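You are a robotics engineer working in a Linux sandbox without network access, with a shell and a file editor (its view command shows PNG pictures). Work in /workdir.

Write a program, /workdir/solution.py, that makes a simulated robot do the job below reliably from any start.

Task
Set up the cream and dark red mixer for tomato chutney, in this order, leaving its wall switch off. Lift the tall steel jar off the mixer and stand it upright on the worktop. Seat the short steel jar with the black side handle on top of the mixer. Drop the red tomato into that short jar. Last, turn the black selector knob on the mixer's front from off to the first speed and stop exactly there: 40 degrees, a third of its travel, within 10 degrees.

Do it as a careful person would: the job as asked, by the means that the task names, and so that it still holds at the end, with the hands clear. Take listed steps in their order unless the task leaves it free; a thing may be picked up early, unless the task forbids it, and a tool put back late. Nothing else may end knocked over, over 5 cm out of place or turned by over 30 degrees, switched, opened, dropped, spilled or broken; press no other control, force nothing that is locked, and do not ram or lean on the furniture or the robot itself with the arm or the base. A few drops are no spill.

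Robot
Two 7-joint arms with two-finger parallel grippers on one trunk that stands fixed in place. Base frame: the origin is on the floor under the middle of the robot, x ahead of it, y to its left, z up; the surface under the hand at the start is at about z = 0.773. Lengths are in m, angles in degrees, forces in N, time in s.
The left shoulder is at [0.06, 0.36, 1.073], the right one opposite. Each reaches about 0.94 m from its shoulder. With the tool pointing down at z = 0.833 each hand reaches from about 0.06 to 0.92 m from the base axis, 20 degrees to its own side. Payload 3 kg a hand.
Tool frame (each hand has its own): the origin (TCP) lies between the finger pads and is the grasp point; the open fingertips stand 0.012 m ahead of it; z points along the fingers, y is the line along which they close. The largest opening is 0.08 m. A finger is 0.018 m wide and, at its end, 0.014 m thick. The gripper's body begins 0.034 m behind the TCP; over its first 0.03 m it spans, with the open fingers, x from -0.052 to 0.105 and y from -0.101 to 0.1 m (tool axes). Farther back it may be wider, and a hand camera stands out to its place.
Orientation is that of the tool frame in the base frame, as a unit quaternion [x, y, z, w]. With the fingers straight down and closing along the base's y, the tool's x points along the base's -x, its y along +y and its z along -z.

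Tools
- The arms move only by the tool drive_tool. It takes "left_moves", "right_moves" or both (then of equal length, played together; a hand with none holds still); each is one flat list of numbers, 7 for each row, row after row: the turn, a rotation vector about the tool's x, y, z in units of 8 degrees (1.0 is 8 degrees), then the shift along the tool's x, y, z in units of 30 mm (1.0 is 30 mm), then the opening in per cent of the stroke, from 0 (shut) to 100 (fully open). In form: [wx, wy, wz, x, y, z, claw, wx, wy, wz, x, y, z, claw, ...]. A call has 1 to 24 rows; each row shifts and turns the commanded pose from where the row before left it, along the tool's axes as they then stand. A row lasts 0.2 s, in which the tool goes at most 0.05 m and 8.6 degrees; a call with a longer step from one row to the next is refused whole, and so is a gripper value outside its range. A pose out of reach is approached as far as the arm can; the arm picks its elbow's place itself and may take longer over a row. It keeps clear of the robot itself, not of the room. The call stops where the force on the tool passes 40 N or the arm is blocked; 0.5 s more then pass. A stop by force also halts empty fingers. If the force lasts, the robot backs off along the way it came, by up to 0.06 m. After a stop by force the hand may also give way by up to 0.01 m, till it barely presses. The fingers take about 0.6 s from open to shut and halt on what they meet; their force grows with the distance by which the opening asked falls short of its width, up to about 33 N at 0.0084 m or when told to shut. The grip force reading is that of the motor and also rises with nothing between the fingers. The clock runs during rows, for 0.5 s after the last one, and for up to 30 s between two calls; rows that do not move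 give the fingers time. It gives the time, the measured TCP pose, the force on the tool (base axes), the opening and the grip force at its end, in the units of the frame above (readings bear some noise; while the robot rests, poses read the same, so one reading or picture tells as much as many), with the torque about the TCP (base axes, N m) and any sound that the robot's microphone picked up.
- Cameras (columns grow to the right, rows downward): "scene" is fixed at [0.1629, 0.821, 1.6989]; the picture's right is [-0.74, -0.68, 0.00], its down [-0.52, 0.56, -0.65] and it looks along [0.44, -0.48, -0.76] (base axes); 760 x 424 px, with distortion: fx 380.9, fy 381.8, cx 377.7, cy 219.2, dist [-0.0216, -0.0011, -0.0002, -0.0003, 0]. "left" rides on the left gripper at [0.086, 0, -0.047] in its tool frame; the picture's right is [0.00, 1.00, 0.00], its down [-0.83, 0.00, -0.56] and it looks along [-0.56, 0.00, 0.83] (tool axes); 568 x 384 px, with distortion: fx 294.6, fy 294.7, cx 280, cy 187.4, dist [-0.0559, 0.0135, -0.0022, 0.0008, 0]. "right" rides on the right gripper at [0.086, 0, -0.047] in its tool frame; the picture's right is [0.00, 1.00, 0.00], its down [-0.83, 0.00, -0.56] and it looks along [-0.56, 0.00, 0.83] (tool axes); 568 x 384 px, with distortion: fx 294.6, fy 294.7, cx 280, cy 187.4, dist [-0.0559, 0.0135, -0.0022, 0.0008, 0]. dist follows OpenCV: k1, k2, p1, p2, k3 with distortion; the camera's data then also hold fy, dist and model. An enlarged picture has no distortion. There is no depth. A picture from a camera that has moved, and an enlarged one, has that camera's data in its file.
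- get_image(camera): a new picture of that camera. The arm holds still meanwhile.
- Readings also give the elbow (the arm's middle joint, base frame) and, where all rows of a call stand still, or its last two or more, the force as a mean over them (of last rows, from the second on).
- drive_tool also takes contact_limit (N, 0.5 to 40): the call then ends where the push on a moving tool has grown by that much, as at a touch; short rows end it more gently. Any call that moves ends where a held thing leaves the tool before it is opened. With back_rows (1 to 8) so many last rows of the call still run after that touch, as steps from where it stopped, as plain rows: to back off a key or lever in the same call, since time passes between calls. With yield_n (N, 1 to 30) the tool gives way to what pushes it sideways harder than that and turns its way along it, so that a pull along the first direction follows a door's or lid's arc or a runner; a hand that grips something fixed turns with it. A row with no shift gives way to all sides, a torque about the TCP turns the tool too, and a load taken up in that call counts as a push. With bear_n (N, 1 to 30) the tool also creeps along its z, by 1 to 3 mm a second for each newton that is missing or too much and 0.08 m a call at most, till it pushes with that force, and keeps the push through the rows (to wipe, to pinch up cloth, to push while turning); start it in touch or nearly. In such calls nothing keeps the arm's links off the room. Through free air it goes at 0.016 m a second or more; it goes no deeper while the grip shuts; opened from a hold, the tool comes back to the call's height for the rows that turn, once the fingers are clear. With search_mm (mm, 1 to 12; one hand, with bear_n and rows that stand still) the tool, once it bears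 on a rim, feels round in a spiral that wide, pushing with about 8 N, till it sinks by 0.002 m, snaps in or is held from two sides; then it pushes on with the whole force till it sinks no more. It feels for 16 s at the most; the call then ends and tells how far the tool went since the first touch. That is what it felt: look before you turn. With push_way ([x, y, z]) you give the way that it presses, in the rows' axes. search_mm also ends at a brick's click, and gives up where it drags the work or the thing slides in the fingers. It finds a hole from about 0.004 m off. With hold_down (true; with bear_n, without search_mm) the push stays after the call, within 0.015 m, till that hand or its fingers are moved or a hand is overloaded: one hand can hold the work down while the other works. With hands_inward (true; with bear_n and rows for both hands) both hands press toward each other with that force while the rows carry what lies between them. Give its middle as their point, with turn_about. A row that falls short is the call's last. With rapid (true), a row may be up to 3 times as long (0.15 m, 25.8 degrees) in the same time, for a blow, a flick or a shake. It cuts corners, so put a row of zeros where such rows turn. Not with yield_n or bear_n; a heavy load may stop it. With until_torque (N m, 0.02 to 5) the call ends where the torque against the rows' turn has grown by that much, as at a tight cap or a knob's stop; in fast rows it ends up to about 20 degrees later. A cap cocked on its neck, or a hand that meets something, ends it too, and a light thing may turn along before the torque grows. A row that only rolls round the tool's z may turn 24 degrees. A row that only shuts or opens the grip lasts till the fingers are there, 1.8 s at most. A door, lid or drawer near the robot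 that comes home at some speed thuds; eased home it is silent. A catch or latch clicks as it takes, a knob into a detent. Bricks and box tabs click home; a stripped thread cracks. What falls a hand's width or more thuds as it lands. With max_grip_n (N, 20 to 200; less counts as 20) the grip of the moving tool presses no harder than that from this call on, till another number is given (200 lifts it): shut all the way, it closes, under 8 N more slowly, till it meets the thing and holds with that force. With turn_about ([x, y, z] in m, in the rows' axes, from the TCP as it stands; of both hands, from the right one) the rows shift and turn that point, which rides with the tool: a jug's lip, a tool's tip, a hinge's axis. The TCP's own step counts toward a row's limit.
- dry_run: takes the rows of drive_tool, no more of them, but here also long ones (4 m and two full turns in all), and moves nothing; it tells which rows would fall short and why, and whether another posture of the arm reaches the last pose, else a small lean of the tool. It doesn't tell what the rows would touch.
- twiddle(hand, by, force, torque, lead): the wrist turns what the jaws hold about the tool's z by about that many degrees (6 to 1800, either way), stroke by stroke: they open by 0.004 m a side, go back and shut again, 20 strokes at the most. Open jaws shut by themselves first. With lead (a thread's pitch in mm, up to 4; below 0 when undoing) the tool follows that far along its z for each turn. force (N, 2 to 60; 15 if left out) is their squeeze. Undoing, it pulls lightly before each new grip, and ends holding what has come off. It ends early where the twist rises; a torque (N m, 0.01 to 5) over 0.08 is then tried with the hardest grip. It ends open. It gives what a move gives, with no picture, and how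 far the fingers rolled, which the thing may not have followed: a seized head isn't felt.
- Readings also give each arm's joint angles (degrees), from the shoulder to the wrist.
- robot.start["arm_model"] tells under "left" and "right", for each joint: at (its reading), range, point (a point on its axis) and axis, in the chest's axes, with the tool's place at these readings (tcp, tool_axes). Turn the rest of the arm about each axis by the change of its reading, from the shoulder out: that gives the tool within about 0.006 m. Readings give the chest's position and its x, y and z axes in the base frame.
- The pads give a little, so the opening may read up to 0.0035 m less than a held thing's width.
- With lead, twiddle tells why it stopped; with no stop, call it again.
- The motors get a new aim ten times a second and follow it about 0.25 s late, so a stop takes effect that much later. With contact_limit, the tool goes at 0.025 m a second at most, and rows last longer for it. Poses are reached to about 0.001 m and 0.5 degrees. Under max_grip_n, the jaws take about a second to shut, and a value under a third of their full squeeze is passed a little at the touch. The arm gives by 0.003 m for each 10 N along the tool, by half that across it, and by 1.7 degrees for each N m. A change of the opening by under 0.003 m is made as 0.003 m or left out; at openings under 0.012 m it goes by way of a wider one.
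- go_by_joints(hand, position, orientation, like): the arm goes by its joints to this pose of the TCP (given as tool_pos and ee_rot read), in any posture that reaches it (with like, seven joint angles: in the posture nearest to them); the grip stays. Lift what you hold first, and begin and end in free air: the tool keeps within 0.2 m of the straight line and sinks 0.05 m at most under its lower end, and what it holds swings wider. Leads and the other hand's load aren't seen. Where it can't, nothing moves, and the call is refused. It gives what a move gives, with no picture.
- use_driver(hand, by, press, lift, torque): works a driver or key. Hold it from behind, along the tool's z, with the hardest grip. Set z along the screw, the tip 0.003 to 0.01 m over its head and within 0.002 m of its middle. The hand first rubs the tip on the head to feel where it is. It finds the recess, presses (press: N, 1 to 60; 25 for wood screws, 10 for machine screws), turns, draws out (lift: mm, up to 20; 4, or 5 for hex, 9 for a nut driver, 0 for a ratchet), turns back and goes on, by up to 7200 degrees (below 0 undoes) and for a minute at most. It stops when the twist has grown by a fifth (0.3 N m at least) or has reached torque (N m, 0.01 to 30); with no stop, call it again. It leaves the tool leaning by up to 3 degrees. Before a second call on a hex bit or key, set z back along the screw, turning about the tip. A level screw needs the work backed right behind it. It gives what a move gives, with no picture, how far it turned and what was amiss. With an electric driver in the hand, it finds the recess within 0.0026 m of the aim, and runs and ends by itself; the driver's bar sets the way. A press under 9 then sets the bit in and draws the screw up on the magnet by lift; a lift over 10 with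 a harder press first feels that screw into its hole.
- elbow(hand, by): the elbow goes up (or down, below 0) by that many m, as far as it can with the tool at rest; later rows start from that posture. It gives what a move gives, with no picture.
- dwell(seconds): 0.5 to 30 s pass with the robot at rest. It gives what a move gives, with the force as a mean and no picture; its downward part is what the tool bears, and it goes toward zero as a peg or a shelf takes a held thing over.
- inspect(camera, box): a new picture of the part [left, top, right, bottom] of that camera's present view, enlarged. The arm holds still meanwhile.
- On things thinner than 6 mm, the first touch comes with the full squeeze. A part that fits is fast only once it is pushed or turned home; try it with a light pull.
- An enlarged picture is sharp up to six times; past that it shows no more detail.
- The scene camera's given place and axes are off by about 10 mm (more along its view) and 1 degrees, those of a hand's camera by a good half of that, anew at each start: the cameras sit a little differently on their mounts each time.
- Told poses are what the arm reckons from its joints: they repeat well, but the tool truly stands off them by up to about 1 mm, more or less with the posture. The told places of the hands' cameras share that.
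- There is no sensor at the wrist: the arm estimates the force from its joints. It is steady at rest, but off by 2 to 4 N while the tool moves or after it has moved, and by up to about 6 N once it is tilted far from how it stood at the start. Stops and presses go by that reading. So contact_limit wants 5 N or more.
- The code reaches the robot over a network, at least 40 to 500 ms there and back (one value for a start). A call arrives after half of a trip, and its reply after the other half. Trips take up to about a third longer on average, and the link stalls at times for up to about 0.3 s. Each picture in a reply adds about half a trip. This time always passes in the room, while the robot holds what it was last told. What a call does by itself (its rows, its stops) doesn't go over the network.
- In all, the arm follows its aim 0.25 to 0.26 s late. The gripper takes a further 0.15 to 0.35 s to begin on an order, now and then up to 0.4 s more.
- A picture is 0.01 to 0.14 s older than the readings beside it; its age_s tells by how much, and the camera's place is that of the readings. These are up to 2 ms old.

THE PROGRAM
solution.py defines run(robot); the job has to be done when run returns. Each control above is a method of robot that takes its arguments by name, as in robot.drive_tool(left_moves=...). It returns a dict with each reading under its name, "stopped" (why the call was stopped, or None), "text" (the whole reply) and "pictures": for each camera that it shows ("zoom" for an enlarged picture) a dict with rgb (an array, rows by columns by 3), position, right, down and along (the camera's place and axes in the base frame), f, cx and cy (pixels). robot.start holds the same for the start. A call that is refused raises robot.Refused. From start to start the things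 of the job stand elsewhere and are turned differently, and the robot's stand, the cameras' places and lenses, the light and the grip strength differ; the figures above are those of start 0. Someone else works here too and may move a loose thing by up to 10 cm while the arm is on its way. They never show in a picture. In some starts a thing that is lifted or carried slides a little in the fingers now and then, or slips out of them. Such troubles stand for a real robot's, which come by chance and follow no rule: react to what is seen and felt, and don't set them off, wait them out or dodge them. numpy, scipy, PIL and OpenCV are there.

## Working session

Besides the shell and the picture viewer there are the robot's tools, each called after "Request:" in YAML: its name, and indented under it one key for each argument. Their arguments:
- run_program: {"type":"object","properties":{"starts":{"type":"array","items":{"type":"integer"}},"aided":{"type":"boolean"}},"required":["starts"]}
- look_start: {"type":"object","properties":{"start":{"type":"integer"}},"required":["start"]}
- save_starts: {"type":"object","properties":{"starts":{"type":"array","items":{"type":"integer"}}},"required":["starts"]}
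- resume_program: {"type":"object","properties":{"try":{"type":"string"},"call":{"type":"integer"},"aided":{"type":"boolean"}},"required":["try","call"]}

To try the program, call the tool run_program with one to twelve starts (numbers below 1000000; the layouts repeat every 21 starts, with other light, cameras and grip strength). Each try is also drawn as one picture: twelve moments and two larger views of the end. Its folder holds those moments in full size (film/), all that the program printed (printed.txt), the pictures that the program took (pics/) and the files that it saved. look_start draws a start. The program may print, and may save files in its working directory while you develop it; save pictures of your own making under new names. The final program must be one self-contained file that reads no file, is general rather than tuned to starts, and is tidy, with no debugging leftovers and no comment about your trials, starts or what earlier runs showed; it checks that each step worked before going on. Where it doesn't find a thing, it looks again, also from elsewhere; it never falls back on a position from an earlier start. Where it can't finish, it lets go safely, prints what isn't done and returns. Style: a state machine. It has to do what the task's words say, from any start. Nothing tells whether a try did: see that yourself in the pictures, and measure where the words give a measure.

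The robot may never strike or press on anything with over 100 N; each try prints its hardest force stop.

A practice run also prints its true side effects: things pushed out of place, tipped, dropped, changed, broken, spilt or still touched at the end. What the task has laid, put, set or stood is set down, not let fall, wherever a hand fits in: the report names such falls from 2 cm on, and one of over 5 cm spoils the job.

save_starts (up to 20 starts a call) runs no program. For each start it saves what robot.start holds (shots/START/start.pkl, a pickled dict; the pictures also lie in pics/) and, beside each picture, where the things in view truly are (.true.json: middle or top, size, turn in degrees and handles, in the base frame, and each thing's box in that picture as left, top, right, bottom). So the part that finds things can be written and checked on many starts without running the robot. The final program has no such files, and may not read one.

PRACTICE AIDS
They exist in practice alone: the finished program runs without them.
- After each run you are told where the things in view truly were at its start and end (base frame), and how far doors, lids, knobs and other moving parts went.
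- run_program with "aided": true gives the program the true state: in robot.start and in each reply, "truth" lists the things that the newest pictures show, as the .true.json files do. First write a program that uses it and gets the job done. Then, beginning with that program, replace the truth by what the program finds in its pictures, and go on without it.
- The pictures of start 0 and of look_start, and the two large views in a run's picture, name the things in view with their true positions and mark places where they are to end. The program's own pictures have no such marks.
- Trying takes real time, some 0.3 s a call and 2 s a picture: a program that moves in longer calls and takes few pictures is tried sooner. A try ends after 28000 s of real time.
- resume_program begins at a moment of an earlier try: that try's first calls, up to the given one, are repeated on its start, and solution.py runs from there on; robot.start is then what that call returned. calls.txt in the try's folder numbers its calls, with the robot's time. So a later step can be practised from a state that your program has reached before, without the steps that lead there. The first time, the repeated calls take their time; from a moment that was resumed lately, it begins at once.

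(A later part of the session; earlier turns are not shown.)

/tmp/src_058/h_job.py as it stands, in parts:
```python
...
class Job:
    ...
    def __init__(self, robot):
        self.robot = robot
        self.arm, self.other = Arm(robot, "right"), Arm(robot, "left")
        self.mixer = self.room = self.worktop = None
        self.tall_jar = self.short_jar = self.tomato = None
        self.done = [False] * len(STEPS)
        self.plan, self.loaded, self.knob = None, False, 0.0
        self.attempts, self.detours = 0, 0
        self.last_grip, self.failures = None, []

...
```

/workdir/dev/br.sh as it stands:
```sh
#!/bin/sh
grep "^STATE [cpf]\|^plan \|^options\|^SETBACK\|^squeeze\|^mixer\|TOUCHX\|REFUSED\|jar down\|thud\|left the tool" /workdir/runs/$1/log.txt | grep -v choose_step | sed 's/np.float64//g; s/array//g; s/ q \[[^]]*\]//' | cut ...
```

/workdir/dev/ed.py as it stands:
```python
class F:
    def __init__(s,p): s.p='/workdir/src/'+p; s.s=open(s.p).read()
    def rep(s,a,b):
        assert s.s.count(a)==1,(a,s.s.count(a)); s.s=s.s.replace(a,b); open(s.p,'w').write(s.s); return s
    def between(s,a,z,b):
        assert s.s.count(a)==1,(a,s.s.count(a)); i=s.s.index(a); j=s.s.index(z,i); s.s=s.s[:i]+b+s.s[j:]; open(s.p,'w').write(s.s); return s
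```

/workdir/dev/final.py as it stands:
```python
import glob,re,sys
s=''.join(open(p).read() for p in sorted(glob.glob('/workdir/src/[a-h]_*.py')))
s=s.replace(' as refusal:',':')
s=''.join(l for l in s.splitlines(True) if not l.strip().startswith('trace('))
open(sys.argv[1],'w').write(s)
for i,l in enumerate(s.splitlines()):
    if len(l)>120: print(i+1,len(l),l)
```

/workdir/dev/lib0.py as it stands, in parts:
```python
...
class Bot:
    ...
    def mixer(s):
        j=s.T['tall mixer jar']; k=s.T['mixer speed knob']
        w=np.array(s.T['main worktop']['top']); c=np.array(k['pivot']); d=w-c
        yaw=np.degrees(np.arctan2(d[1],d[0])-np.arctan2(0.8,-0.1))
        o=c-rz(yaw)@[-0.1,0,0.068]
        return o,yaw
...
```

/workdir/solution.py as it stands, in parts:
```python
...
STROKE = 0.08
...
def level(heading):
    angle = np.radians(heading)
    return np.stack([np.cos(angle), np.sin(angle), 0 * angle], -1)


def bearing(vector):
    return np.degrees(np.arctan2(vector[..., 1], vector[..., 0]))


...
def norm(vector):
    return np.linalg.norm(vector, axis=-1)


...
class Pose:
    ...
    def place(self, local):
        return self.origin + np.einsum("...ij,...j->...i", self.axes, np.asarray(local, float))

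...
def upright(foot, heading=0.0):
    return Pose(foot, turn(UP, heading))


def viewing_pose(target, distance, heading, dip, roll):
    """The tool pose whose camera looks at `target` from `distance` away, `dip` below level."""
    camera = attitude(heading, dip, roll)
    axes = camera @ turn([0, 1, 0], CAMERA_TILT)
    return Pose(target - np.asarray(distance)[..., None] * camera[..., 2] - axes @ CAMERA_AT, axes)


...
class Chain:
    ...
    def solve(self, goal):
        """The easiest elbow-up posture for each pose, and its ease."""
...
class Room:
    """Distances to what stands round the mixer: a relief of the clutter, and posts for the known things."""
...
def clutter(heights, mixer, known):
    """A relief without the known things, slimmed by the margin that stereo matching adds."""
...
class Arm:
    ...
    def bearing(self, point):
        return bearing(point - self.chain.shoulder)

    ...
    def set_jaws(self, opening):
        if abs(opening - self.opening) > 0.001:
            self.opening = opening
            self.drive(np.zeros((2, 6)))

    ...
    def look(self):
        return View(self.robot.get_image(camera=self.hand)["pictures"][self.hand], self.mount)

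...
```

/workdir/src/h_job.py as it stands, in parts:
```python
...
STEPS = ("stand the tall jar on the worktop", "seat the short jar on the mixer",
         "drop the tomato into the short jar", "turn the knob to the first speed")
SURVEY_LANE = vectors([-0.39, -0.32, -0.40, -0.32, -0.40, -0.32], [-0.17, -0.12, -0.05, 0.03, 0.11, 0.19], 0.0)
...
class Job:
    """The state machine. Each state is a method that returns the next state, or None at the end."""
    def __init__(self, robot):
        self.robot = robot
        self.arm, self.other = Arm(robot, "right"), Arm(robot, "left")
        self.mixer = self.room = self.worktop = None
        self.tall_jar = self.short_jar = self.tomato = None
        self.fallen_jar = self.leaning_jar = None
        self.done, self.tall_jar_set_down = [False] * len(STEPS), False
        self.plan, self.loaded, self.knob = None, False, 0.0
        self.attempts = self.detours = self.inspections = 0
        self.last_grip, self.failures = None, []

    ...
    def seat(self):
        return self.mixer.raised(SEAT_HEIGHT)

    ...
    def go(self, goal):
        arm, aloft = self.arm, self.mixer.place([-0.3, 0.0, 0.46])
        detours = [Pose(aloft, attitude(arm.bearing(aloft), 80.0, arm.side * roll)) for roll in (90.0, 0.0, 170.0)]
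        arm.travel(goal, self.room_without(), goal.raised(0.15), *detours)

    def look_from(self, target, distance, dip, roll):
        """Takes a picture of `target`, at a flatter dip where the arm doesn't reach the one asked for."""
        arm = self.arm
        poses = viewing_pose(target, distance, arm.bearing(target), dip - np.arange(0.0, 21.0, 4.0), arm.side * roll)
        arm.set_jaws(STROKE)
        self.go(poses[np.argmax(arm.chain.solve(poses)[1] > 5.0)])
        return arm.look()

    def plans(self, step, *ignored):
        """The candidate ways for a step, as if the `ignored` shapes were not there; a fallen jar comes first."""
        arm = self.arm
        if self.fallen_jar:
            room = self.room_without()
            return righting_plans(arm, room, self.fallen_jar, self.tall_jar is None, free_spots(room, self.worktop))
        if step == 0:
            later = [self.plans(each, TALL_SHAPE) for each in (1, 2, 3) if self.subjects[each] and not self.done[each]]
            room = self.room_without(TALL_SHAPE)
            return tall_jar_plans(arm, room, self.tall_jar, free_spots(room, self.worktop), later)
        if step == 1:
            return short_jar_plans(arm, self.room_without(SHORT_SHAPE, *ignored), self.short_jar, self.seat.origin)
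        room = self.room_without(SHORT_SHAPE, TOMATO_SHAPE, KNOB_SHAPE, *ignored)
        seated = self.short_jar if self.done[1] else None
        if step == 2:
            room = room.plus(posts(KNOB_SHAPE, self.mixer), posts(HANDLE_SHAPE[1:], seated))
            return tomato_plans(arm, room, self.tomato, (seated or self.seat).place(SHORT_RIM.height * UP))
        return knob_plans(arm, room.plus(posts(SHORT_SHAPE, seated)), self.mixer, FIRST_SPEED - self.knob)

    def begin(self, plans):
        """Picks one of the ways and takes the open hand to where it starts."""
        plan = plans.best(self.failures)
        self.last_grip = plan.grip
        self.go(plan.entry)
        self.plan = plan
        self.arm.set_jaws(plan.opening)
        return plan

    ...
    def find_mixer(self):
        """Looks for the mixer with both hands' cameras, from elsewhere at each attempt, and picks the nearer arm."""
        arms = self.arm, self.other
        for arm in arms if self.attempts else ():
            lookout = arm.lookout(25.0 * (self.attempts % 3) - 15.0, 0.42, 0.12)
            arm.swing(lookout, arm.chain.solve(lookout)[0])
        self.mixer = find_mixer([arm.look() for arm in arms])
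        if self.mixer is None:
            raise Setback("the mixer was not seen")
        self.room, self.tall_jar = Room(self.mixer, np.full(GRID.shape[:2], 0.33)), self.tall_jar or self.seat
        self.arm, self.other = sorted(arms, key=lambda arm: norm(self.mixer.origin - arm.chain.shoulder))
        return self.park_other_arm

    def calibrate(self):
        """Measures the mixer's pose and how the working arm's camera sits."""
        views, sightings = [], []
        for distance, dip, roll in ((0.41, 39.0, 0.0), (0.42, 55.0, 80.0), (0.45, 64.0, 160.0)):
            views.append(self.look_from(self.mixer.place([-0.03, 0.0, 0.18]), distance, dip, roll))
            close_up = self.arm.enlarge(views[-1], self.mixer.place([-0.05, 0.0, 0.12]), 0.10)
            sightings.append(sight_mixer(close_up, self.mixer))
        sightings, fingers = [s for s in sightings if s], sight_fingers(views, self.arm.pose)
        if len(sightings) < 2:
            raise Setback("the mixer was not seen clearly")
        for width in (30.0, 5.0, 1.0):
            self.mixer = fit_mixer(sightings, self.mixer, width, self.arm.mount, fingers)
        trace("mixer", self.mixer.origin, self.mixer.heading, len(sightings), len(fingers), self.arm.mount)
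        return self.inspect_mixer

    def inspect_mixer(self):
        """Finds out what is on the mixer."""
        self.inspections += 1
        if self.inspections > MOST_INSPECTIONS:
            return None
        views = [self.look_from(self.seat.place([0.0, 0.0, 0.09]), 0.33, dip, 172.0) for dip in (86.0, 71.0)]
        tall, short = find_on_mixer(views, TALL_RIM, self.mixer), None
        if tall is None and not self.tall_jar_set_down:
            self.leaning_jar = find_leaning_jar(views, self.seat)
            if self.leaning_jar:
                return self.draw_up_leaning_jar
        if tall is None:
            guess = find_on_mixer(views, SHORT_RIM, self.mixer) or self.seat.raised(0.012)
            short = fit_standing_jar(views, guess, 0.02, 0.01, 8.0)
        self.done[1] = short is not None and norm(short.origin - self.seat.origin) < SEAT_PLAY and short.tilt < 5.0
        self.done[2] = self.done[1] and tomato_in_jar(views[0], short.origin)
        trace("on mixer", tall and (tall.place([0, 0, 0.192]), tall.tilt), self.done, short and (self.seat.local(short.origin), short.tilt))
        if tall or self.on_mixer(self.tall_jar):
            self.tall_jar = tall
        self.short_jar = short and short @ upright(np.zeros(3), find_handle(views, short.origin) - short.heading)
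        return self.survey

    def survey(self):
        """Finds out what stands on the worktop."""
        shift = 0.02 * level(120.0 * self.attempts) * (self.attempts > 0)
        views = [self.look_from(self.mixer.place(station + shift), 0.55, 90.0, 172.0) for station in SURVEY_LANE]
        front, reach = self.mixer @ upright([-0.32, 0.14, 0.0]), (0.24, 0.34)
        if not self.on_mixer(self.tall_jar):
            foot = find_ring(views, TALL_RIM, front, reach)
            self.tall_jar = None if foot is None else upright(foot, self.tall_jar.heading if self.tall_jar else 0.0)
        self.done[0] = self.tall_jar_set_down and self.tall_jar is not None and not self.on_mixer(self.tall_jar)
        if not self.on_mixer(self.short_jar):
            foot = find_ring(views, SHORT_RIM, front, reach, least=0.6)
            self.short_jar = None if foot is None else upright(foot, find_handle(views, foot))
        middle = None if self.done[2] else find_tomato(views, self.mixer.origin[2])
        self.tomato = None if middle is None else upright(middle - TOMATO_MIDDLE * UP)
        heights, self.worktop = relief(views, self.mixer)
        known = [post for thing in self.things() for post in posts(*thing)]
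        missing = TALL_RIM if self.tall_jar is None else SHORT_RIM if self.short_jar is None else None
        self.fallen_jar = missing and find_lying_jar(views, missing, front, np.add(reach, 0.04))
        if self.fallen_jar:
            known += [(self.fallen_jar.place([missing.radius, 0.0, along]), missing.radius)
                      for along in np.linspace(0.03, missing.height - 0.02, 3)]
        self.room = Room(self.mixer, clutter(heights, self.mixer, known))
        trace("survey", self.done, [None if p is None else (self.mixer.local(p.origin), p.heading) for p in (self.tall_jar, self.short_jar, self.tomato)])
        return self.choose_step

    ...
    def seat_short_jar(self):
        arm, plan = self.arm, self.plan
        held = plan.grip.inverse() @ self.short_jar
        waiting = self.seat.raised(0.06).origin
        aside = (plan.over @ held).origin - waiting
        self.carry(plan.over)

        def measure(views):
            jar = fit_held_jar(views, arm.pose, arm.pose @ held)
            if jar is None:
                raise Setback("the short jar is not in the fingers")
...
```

```bash
cd /workdir/dev; python - <<'E'
from ed import F
f=F('h_job.py')
f.between("    def look_from(self, target, distance, dip, roll):","    def plans(self, step",
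'''    def viewpoint(self, target, distance, dip, roll):
        """The pose for a picture of `target`, at a flatter dip where the arm doesn't reach the one asked for."""
        arm = self.arm
        poses = viewing_pose(target, distance, arm.bearing(target), dip - np.arange(0.0, 21.0, 4.0), arm.side * roll)
        return poses[np.argmax(arm.chain.solve(poses)[1] > 5.0)]

    def viewpoints_over_mixer(self):
        return [self.viewpoint(self.seat.place([0.0, 0.0, 0.09]), 0.33, dip, 172.0) for dip in (86.0, 71.0)]

    def viewpoints_over_worktop(self):
        shift = 0.02 * level(120.0 * self.attempts) * (self.attempts > 0)
        return [self.viewpoint(self.mixer.place(station + shift), 0.55, 90.0, 172.0) for station in SURVEY_LANE]

    def look_from(self, viewpoint):
        self.arm.set_jaws(STROKE)
        self.go(viewpoint)
        return self.arm.look()

    def distance_from_mixer(self, arm):
        return norm(self.mixer.origin - arm.chain.shoulder)

    def too_far_to_look(self):
        """Whether the working arm has to leave the looking to the other one."""
        if self.distance_from_mixer(self.arm) < self.distance_from_mixer(self.other):
            return False
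        viewpoints = self.viewpoints_over_mixer() + self.viewpoints_over_worktop()
        return any(self.arm.chain.solve(viewpoint)[1] < 0.0 for viewpoint in viewpoints)

''')
f.rep("sorted(arms, key=lambda arm: norm(self.mixer.origin - arm.chain.shoulder))","sorted(arms, key=self.distance_from_mixer)")
f.rep("self.look_from(self.mixer.place([-0.03, 0.0, 0.18]), distance, dip, roll))","self.look_from(self.viewpoint(self.mixer.place([-0.03, 0.0, 0.18]), distance, dip, roll)))")
f.rep('''        views = [self.look_from(self.seat.place([0.0, 0.0, 0.09]), 0.33, dip, 172.0) for dip in (86.0, 71.0)]
''','''        if self.too_far_to_look():
            return self.choose_step if self.just_surveyed else self.change_arms
        views = [self.look_from(viewpoint) for viewpoint in self.viewpoints_over_mixer()]
''')
f.rep('''        shift = 0.02 * level(120.0 * self.attempts) * (self.attempts > 0)
        views = [self.look_from(self.mixer.place(station + shift), 0.55, 90.0, 172.0) for station in SURVEY_LANE]
''','''        views = [self.look_from(viewpoint) for viewpoint in self.viewpoints_over_worktop()]
''')
f.rep('''        self.room = Room(self.mixer, clutter(heights, self.mixer, known))
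''','''        self.room, self.just_surveyed = Room(self.mixer, clutter(heights, self.mixer, known)), True
''')
f.rep('''        self.done, self.tall_jar_set_down = [False] * len(STEPS), False
''','''        self.done = [False] * len(STEPS)
        self.tall_jar_set_down = self.just_surveyed = False
''')
f.rep('''        self.last_grip = plan.grip
''','''        self.last_grip, self.just_surveyed = plan.grip, False
''')
f.rep('''        arm, plan = self.arm, self.plan
        if plan and self.loaded''','''        arm, plan, self.just_surveyed = self.arm, self.plan, False
        if plan and self.loaded''')
E
cd ..; ./build.sh; cat > /tmp/h478.py <<'E'
_init=Job.__init__
def __init(self, robot):
    _init(self, robot); self.tall_jar_set_down=True
Job.__init__=__init
def find_mixer(views):
    return upright([0.868,-0.365,0.769],0.)
E
cat /tmp/h478.py >> solution.py
```

```text
(no output)
```

Request:
resume_program:
  try: "100_start478"
  call: 78

```text
start 478: the program ran to its end; ended at 613 s after 211 calls; force stops 0; side effects: none; picture: runs/101_start478/film.png
truly, at the start (base frame, m): tall mixer jar middle [0.894, -0.362, 1.013], turned -1.0 degrees; main worktop top [0.685, 0.442, 0.767], turned -1.0 degrees; small mixer jar middle [0.639, -0.24, 0.82], turned -2.0 degrees; mixer jar seat top [0.87, -0.362, 0.927], turned -1.0 degrees; ripe tomato middle [0.425, -0.309, 0.785], turned 117.0 degrees; mixer speed knob middle [0.758, -0.36, 0.835], turned to 0.0 degrees (shut 0.0, open 120.0); puri press lid middle [0.696, 0.114, 0.891], turned to 110.0 degrees (shut 0.0, open 110.0); tall mixer jar lid middle [0.87, -0.362, 1.119], turned -1.0 degrees; pressure cooker lid middle [0.607, -0.703, 1.063], turned 149.0 degrees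; brass mortar middle [0.656, -0.028, 0.81], turned -1.0 degrees; kadhi ladle middle [1.001, 0.076, 1.242], turned -91.0 degrees; brass pestle middle [0.766, -0.06, 0.855], turned -1.0 degrees
truly, at the end (base frame, m): tall mixer jar middle [0.485, -0.479, 0.853], turned -16.0 degrees; main worktop top [0.685, 0.442, 0.767], turned -1.0 degrees; small mixer jar middle [0.485, -0.345, 0.821], turned -78.0 degrees; mixer jar seat top [0.87, -0.362, 0.927], turned -1.0 degrees; ripe tomato middle [0.394, -0.317, 0.785], turned 133.0 degrees; mixer speed knob middle [0.758, -0.36, 0.835], turned to 0.0 degrees (shut 0.0, open 120.0); tall mixer jar lid middle [0.462, -0.472, 0.959], turned -16.0 degrees
truly, parts that move: mixer speed knob turns from 0 (shut) to 120 (open) degrees: 0 at the start, 0 to 0 on the way, 0 at the end; puri press lid turns from 0 (shut) to 110 (open) degrees: 110 at the start, 110 to 110 on the way, 110 at the end; mixer wall switch turns from -11 (shut) to 11 (open) degrees: -11 at the start, -11 to -11 on the way, -11 at the end; coconut scraper crank turns from 0 (shut) to 360 (open) degrees: -0.4 at the start, -0.4 to -0.4 on the way, -0.4 at the end; large burner knob turns from 0 (shut) to 160 (open) degrees: 0 at the start, 0 to 0 on the way, 0 at the end; mixer coupler turns from 0 (shut) to 360 (open) degrees: 0 at the start, 0 to 0 on the way, 0 at the end; puri press lever turns from 0 (shut) to 120 (open) degrees: 120 at the start, 120 to 120 on the way, 120 at the end
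Setback in right_fallen_jar: no clear way was found
Setback in right_fallen_jar: no clear way was found
Setback in right_fallen_jar: no clear way was found
Setback in right_fallen_jar: no clear way was found
Setback in right_fallen_jar: no clear way was found
Setback in right_fallen_jar: there is no room for a grip
Not done: seat the short jar on the mixer
Not done: drop the tomato into the short jar
Not done: turn the knob to the first speed
```

```bash
cd /workdir; grep -v "go_by\|pic " runs/101_start478/log.txt | sed 's/np.float64//g; s/array//g' | grep -v "^travel 1 [1-9]" | cut -c1-230 | head -60
```

```text
STATE find_mixer
STATE park_other_arm
STATE calibrate
mixer [ 0.8693 -0.3619  0.7681] -0.8853 3 2 [ 0.0037 -0.006   0.0086  0.0022 -0.0008 -0.0161]
STATE inspect_mixer
ring 0.0675 0.11
ring 0.0675 0.16
ring 0.0675 0.18
ring 0.0675 0.14
ring 0.0675 0.14
ring 0.0675 0.13
ring 0.0675 0.12
ring 0.0675 0.13
ring 0.0675 0.12
ring 0.0675 0.11
ring 0.0675 0.15
ring 0.0675 0.16
ring 0.0675 0.14
ring 0.0675 0.16
ring 0.055 0.31
ring 0.055 0.31
ring 0.055 0.29
ring 0.055 0.22
ring 0.055 0.28
ring 0.055 0.22
ring 0.055 0.21
ring 0.055 0.21
ring 0.055 0.23
ring 0.055 0.22
ring 0.055 0.2
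ring 0.055 0.19
ring 0.055 0.28
ring 0.055 0.23
standing 0.1895 [-0.0047  0.0009  0.0079  2.0128  4.0139]
on mixer None [False, False, False, False] None
STATE survey
ring 0.0675 0.83
ring 0.055 0.37
lying 0.105 0.6813 [ 0.5318 -0.3142  0.8201] -166.7521
survey [True, False, False, False] [(([-0.4056, -0.1172,  0.    ]), (0.0)), None, (([-0.4794,  0.0365,  0.    ]), (0.0))]
STATE choose_step
plans
plans
options {'right_fallen_jar': (-inf), 'change_arms': (-2.85)}
STATE change_arms
STATE park_other_arm
STATE calibrate
mixer [ 0.8691 -0.362   0.7676] -1.1312 3 2 [-0.0025  0.0024 -0.0028 -0.0029  0.0021 -0.0097]
STATE inspect_mixer
STATE choose_step
plans
plans
options {'right_fallen_jar': (-2.25), 'change_arms': (-inf)}
STATE right_fallen_jar
plans
plan 5040 -2.2521 39.3708 -0.241 0.7009 [('grip', (47.0), (-77.0)), ('place', (45.0), (-47.0))]
travel 1 -0.241 54.217
refused it found no way there; nothing moved
travel 2 -0.241 54.217
refused it found no way there; nothing moved
```

```bash
cd /workdir; grep -v "go_by\|pic \|^ring\|^plans" runs/101_start478/log.txt | sed 's/np.float64//g; s/array//g' | grep -v "^travel 1 [1-9]" | cut -c1-200 | sed -n 20,70p; grep -n "go_by" runs/101_start478/log.txt | sed -n 12,17p | cut -c1-200; cat src/e_room.py
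```

```text
STATE right_fallen_jar
plan 5040 -2.2521 39.3708 -0.241 0.7009 [('grip', (47.0), (-77.0)), ('place', (45.0), (-47.0))]
travel 1 -0.241 54.217
refused it found no way there; nothing moved
travel 2 -0.241 54.217
refused it found no way there; nothing moved
travel 2 -0.241 54.217
refused it found no way there; nothing moved
travel 2 -0.241 54.217
refused it found no way there; nothing moved
travel 2 -0.241 54.217
refused it found no way there; nothing moved
travel 2 -0.3107 54.217
refused it found no way there; nothing moved
travel 2 -0.241 54.217
refused it found no way there; nothing moved
travel 2 -0.241 54.217
refused it found no way there; nothing moved
travel 2 -0.241 54.217
refused it found no way there; nothing moved
SETBACK no clear way was found
STATE recover
STATE inspect_mixer
STATE change_arms
STATE park_other_arm
STATE inspect_mixer
travel 1 0.5696 41.4681
travel 2 -0.5436 41.4681
travel 2 1.6963 41.4681
standing 0.1921 [-0.004  -0.      0.008   2.7153  6.0799]
on mixer None [True, False, False, False] None
STATE survey
lying 0.105 0.7316 [ 0.5333 -0.3171  0.8196] -169.2274
survey [True, False, False, False] [(([-0.4049, -0.1189,  0.    ]), (0.0)), None, (([-0.4791,  0.0345,  0.    ]), (0.0))]
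STATE choose_step
options {'right_fallen_jar': (-inf), 'change_arms': (-3.88)}
STATE change_arms
STATE park_other_arm
STATE inspect_mixer
STATE choose_step
options {'right_fallen_jar': (-3.28), 'change_arms': (-inf)}
STATE right_fallen_jar
plan 5040 -1.8639 38.7065 -0.1642 0.9102 [('grip', (47.0), (-79.0)), ('place', (45.0), (-49.0))]
travel 1 -0.1642 56.8992
refused it found no way there; nothing moved
travel 2 -0.1642 56.8992
refused it found no way there; nothing moved
travel 2 -0.1642 56.8992
refused it found no way there; nothing moved
travel 2 -0.1642 56.8992
refused it found no way there; nothing moved
75:  go_by r t 211.3 [0.5099, -0.1771, 1.2304] F [-0.4, 0.0, -0.4] w 0.0799 g 0.1 q [24, -31, -1, 138, -9, 40, -164] 
88:  go_by r t 236.9 [0.2401, -0.6722, 1.3038] F [-0.3, 0.2, 0.4] w 0.0799 g 0.0 q [-64, -36, 2, 120, 2, 91, -2] 
91:  go_by l t 240.8 [0.664, -0.2, 1.1693] F [-0.7, 0.4, -0.9] w 0.0799 g 0.0 q [42, 48, 3, 38, -3, 73, 1] 
95:  go_by l t 243.5 [0.6467, -0.2434, 1.1968] F [0.3, 1.6, 0.0] w 0.0799 g 0.1 q [54, 48, -2, 41, -42, 68, -48] 
99:  go_by l t 247.2 [0.6844, -0.2386, 1.2561] F [0.3, 1.0, -1.3] w 0.0799 g 0.1 q [43, 36, 2, 63, -31, 26, -135] 
112:  REFUSED go_by_joints it found no way there; nothing moved


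# ---------------------------------------------------------------- what stands on the worktop

CELL = 0.01
GRID_X, GRID_Y, GRID_Z = np.arange(-0.70, 0.20, CELL), np.arange(-0.62, 0.66, CELL), np.arange(0.0, 0.83, CELL)
GRID = vectors(GRID_X[:, None], GRID_Y, 0.0)
LAYERS = np.r_[-0.78, -0.4, -0.2, -0.12, -0.06, 0.0, np.arange(0.02, 0.39, 0.012)]


def texture(view):
    """Local contrast of a hand camera's picture; NaN where the open fingers show."""
    contrast = np.tanh((blur(view.shade, 1.3) - blur(view.shade, 6.0)) / 0.15)
    columns, rows = ((np.arange(view.size[k]) - view.middle[k]) / view.focal[k] for k in (0, 1))
    contrast[(rows[:, None] > 0.30) & (np.abs(columns) > 0.28)] = np.nan
    return contrast


def sweep(view, views, textures, worktop):
    """Heights above the worktop of what `view` shows, at a third of its size; NaN where unsure."""
    columns, rows = np.meshgrid(np.arange(1, view.size[0], 3), np.arange(1, view.size[1], 3))
    rays = view.rays(np.stack([columns, rows], -1)).reshape(rows.shape + (3,))
    own, agreement = textures[view][rows, columns], []
    for height in LAYERS:
        points = view.at + rays * (worktop + height - view.at[2]) / np.minimum(rays[..., 2:], -0.1)
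        matches = []
        for other in (other for other in views if other is not view):
            seen = cv2.remap(textures[other], other.project(points).astype(np.float32), None,
                             cv2.INTER_LINEAR, borderValue=np.nan)
            blind = np.isnan(seen + own)
            a, b = np.where(blind, 0, seen), np.where(blind, 0, own)
            match = 2 * blur(a * b, 2.0) / (blur(a * a + b * b, 2.0) + 0.004)
            matches.append(np.where(blur(blind.astype(np.float32), 1.4) > 0.1, 0, match))
        agreement.append(np.sort(matches, 0)[-2:].mean(0))
    return np.where(np.max(agreement, 0) > 0.65, LAYERS[np.argmax(agreement, 0)], np.nan).astype(np.float32)


def relief(views, mixer):
    """On the grid: how high things stand, and where there is worktop."""
    textures = {view: texture(view) for view in views}
    on, through = np.zeros((2, len(LAYERS)) + GRID.shape[:2])
    for view in views:
        heights = sweep(view, views, textures, mixer.origin[2])
        for k in np.flatnonzero(LAYERS >= 0):
            pixels = (view.project(mixer.place(GRID + LAYERS[k] * UP)) - 1.0) / 3.0
            seen = cv2.remap(heights, pixels.astype(np.float32), None, cv2.INTER_NEAREST, borderValue=np.nan)
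            on[k] += np.abs(seen - LAYERS[k]) < 0.013
            through[k] += seen < LAYERS[k] - 0.013
    solid = (on >= 2) & (on > through)
    pieces, _ = ndimage.label(solid & (LAYERS > 0.025)[:, None, None], np.ones((3, 3, 3)))
    sizeable = (pieces > 0) & (np.bincount(pieces.ravel())[pieces] >= 20)
    heights = (sizeable * (LAYERS - 0.008)[:, None, None]).max(0)
    level_top = np.pad(solid[LAYERS == 0][0] | (heights > 0), 8)
    level_top = ndimage.binary_closing(ndimage.binary_opening(level_top, iterations=2), iterations=5)
    return heights, ndimage.binary_fill_holes(level_top)[8:-8, 8:-8]


# Things of known shape as upright cylinders: x in the thing's own axes, radius, height.
MIXER_SHAPE = [(0.0, 0.104, 0.05), (0.0, 0.094, 0.11), (0.0, 0.083, 0.16), (0.0, 0.068, COLLAR_TOP)]
KNOB_SHAPE = [(-0.105, 0.024, 0.09)]
TALL_SHAPE = [(0.0, 0.071, 0.19), (0.0, 0.018, 0.213), (0.095, 0.025, 0.165)]
HANDLE_SHAPE = [(0.068, 0.012, 0.096), (0.092, 0.013, 0.096)]
SHORT_SHAPE = [(0.0, 0.055, 0.107)] + HANDLE_SHAPE
TOMATO_SHAPE = [(0.0, 0.028, 0.046)]

# Boxes in the mixer's axes that the arms keep out of, since the survey may miss what is thin, dark or overhead.
KEEP_OUT = {"wall": ((0.145, -1.0, -1.0), (1.0, 1.0, 1.0)),
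            "shelf": ((-0.05, -1.0, 0.815), (1.0, 1.0, 1.0)),
            "hood": ((-0.33, -1.0, 0.815), (1.0, -0.2, 1.0)),
            "hob": ((-0.36, -1.0, -1.0), (1.0, -0.21, 0.09)),
            "pots": ((-0.435, -1.0, -1.0), (1.0, -0.295, 0.30)),
            "pot handles": ((-0.435, -1.0, 0.2), (-0.32, -0.235, 0.30)),
            "near utensils": ((-0.135, 0.275, -1.0), (1.0, 1.0, 0.19)),
            "far utensils": ((-0.30, 0.425, -1.0), (1.0, 1.0, 0.21))}


def posts(shape, pose):
    """A shape's cylinders where `pose` puts them, each as the middle of its top and its radius."""
    return [(pose.place([x, 0.0, height]), radius) for x, radius, height in shape] if pose else []


def post_distance(points, top, radius):
    beside, above = norm((points - top)[..., :2]) - radius, (points - top)[..., 2]
    return np.hypot(np.maximum(beside, 0), np.maximum(above, 0)) + np.minimum(np.maximum(beside, above), 0)


class Room:
    """Distances to what stands round the mixer: a relief of the clutter, and posts for the known things."""

    def __init__(self, mixer, heights=np.zeros(GRID.shape[:2])):
        self.frame, self.posts = mixer, []
        cells = vectors(GRID_X[:, None, None], GRID_Y[:, None], GRID_Z)
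        solid = GRID_Z <= heights[..., None] + 0.004
        for low, high in KEEP_OUT.values():
            solid |= ((cells > low) & (cells < high)).all(-1)
        self.field = ndimage.distance_transform_edt(~solid, CELL)

    def plus(self, *more):
        room = copy.copy(self)
        room.posts = sum(more, self.posts)
        return room

    def distance(self, points):
        cells = (self.frame.local(points) - [GRID_X[0], GRID_Y[0], 0.0]) / CELL
        distance = ndimage.map_coordinates(self.field, np.moveaxis(cells, -1, 0), order=1, mode="nearest")
        for post in self.posts:
            distance = np.minimum(distance, post_distance(points, *post))
        return distance


def clutter(heights, mixer, known):
    """A relief without the known things, slimmed by the margin that stereo matching adds."""
    heights = ndimage.grey_erosion(heights, footprint=ndimage.generate_binary_structure(2, 1))
    for top, radius in known:
        near = norm((mixer.place(GRID) - top)[..., :2]) < radius + 0.032
        height = mixer.local(top)[2]
        heights = np.where(near & (heights < min(height + 0.03, 1.4 * height)), 0.0, heights)
    return heights
```

```bash
cd /workdir; python dev/final.py /workdir/solution.py; cp solution.py /tmp/final_v6.py; rm -rf /tmp/src_v6; cp -r src /tmp/src_v6; wc -l solution.py; grep -n "trace\|pickle\|open(" solution.py; python -m pyflakes solution.py 2>&1 | head; diff /tmp/final_v5.py solution.py | grep -c '^[<>]'
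```

```text
1610 solution.py
268:    def trace(self, pose, edges):
324:        pixels, across = view.trace(pose, edges)
383:        pixels, across = view.trace(mixer.shifted(shifts[:, None]), mixer_borders(view, mixer))
447:        pixels, across = view.trace(trials[:, None], edges)
540:        pixels, across = view.trace(jars[:, None], (points[shown], tangents[shown]))
559:    pixels, across = view.trace(jars[:, None], (points[near], tangents[near]))
567:    pixels, across = view.trace(jars[:, None], edge)
670:        rims = [step_across(view.shade, *view.trace(jars(x)[:, None], (points[upper], tangents[upper])), gap)
python3.13: No module named pyflakes
50
```

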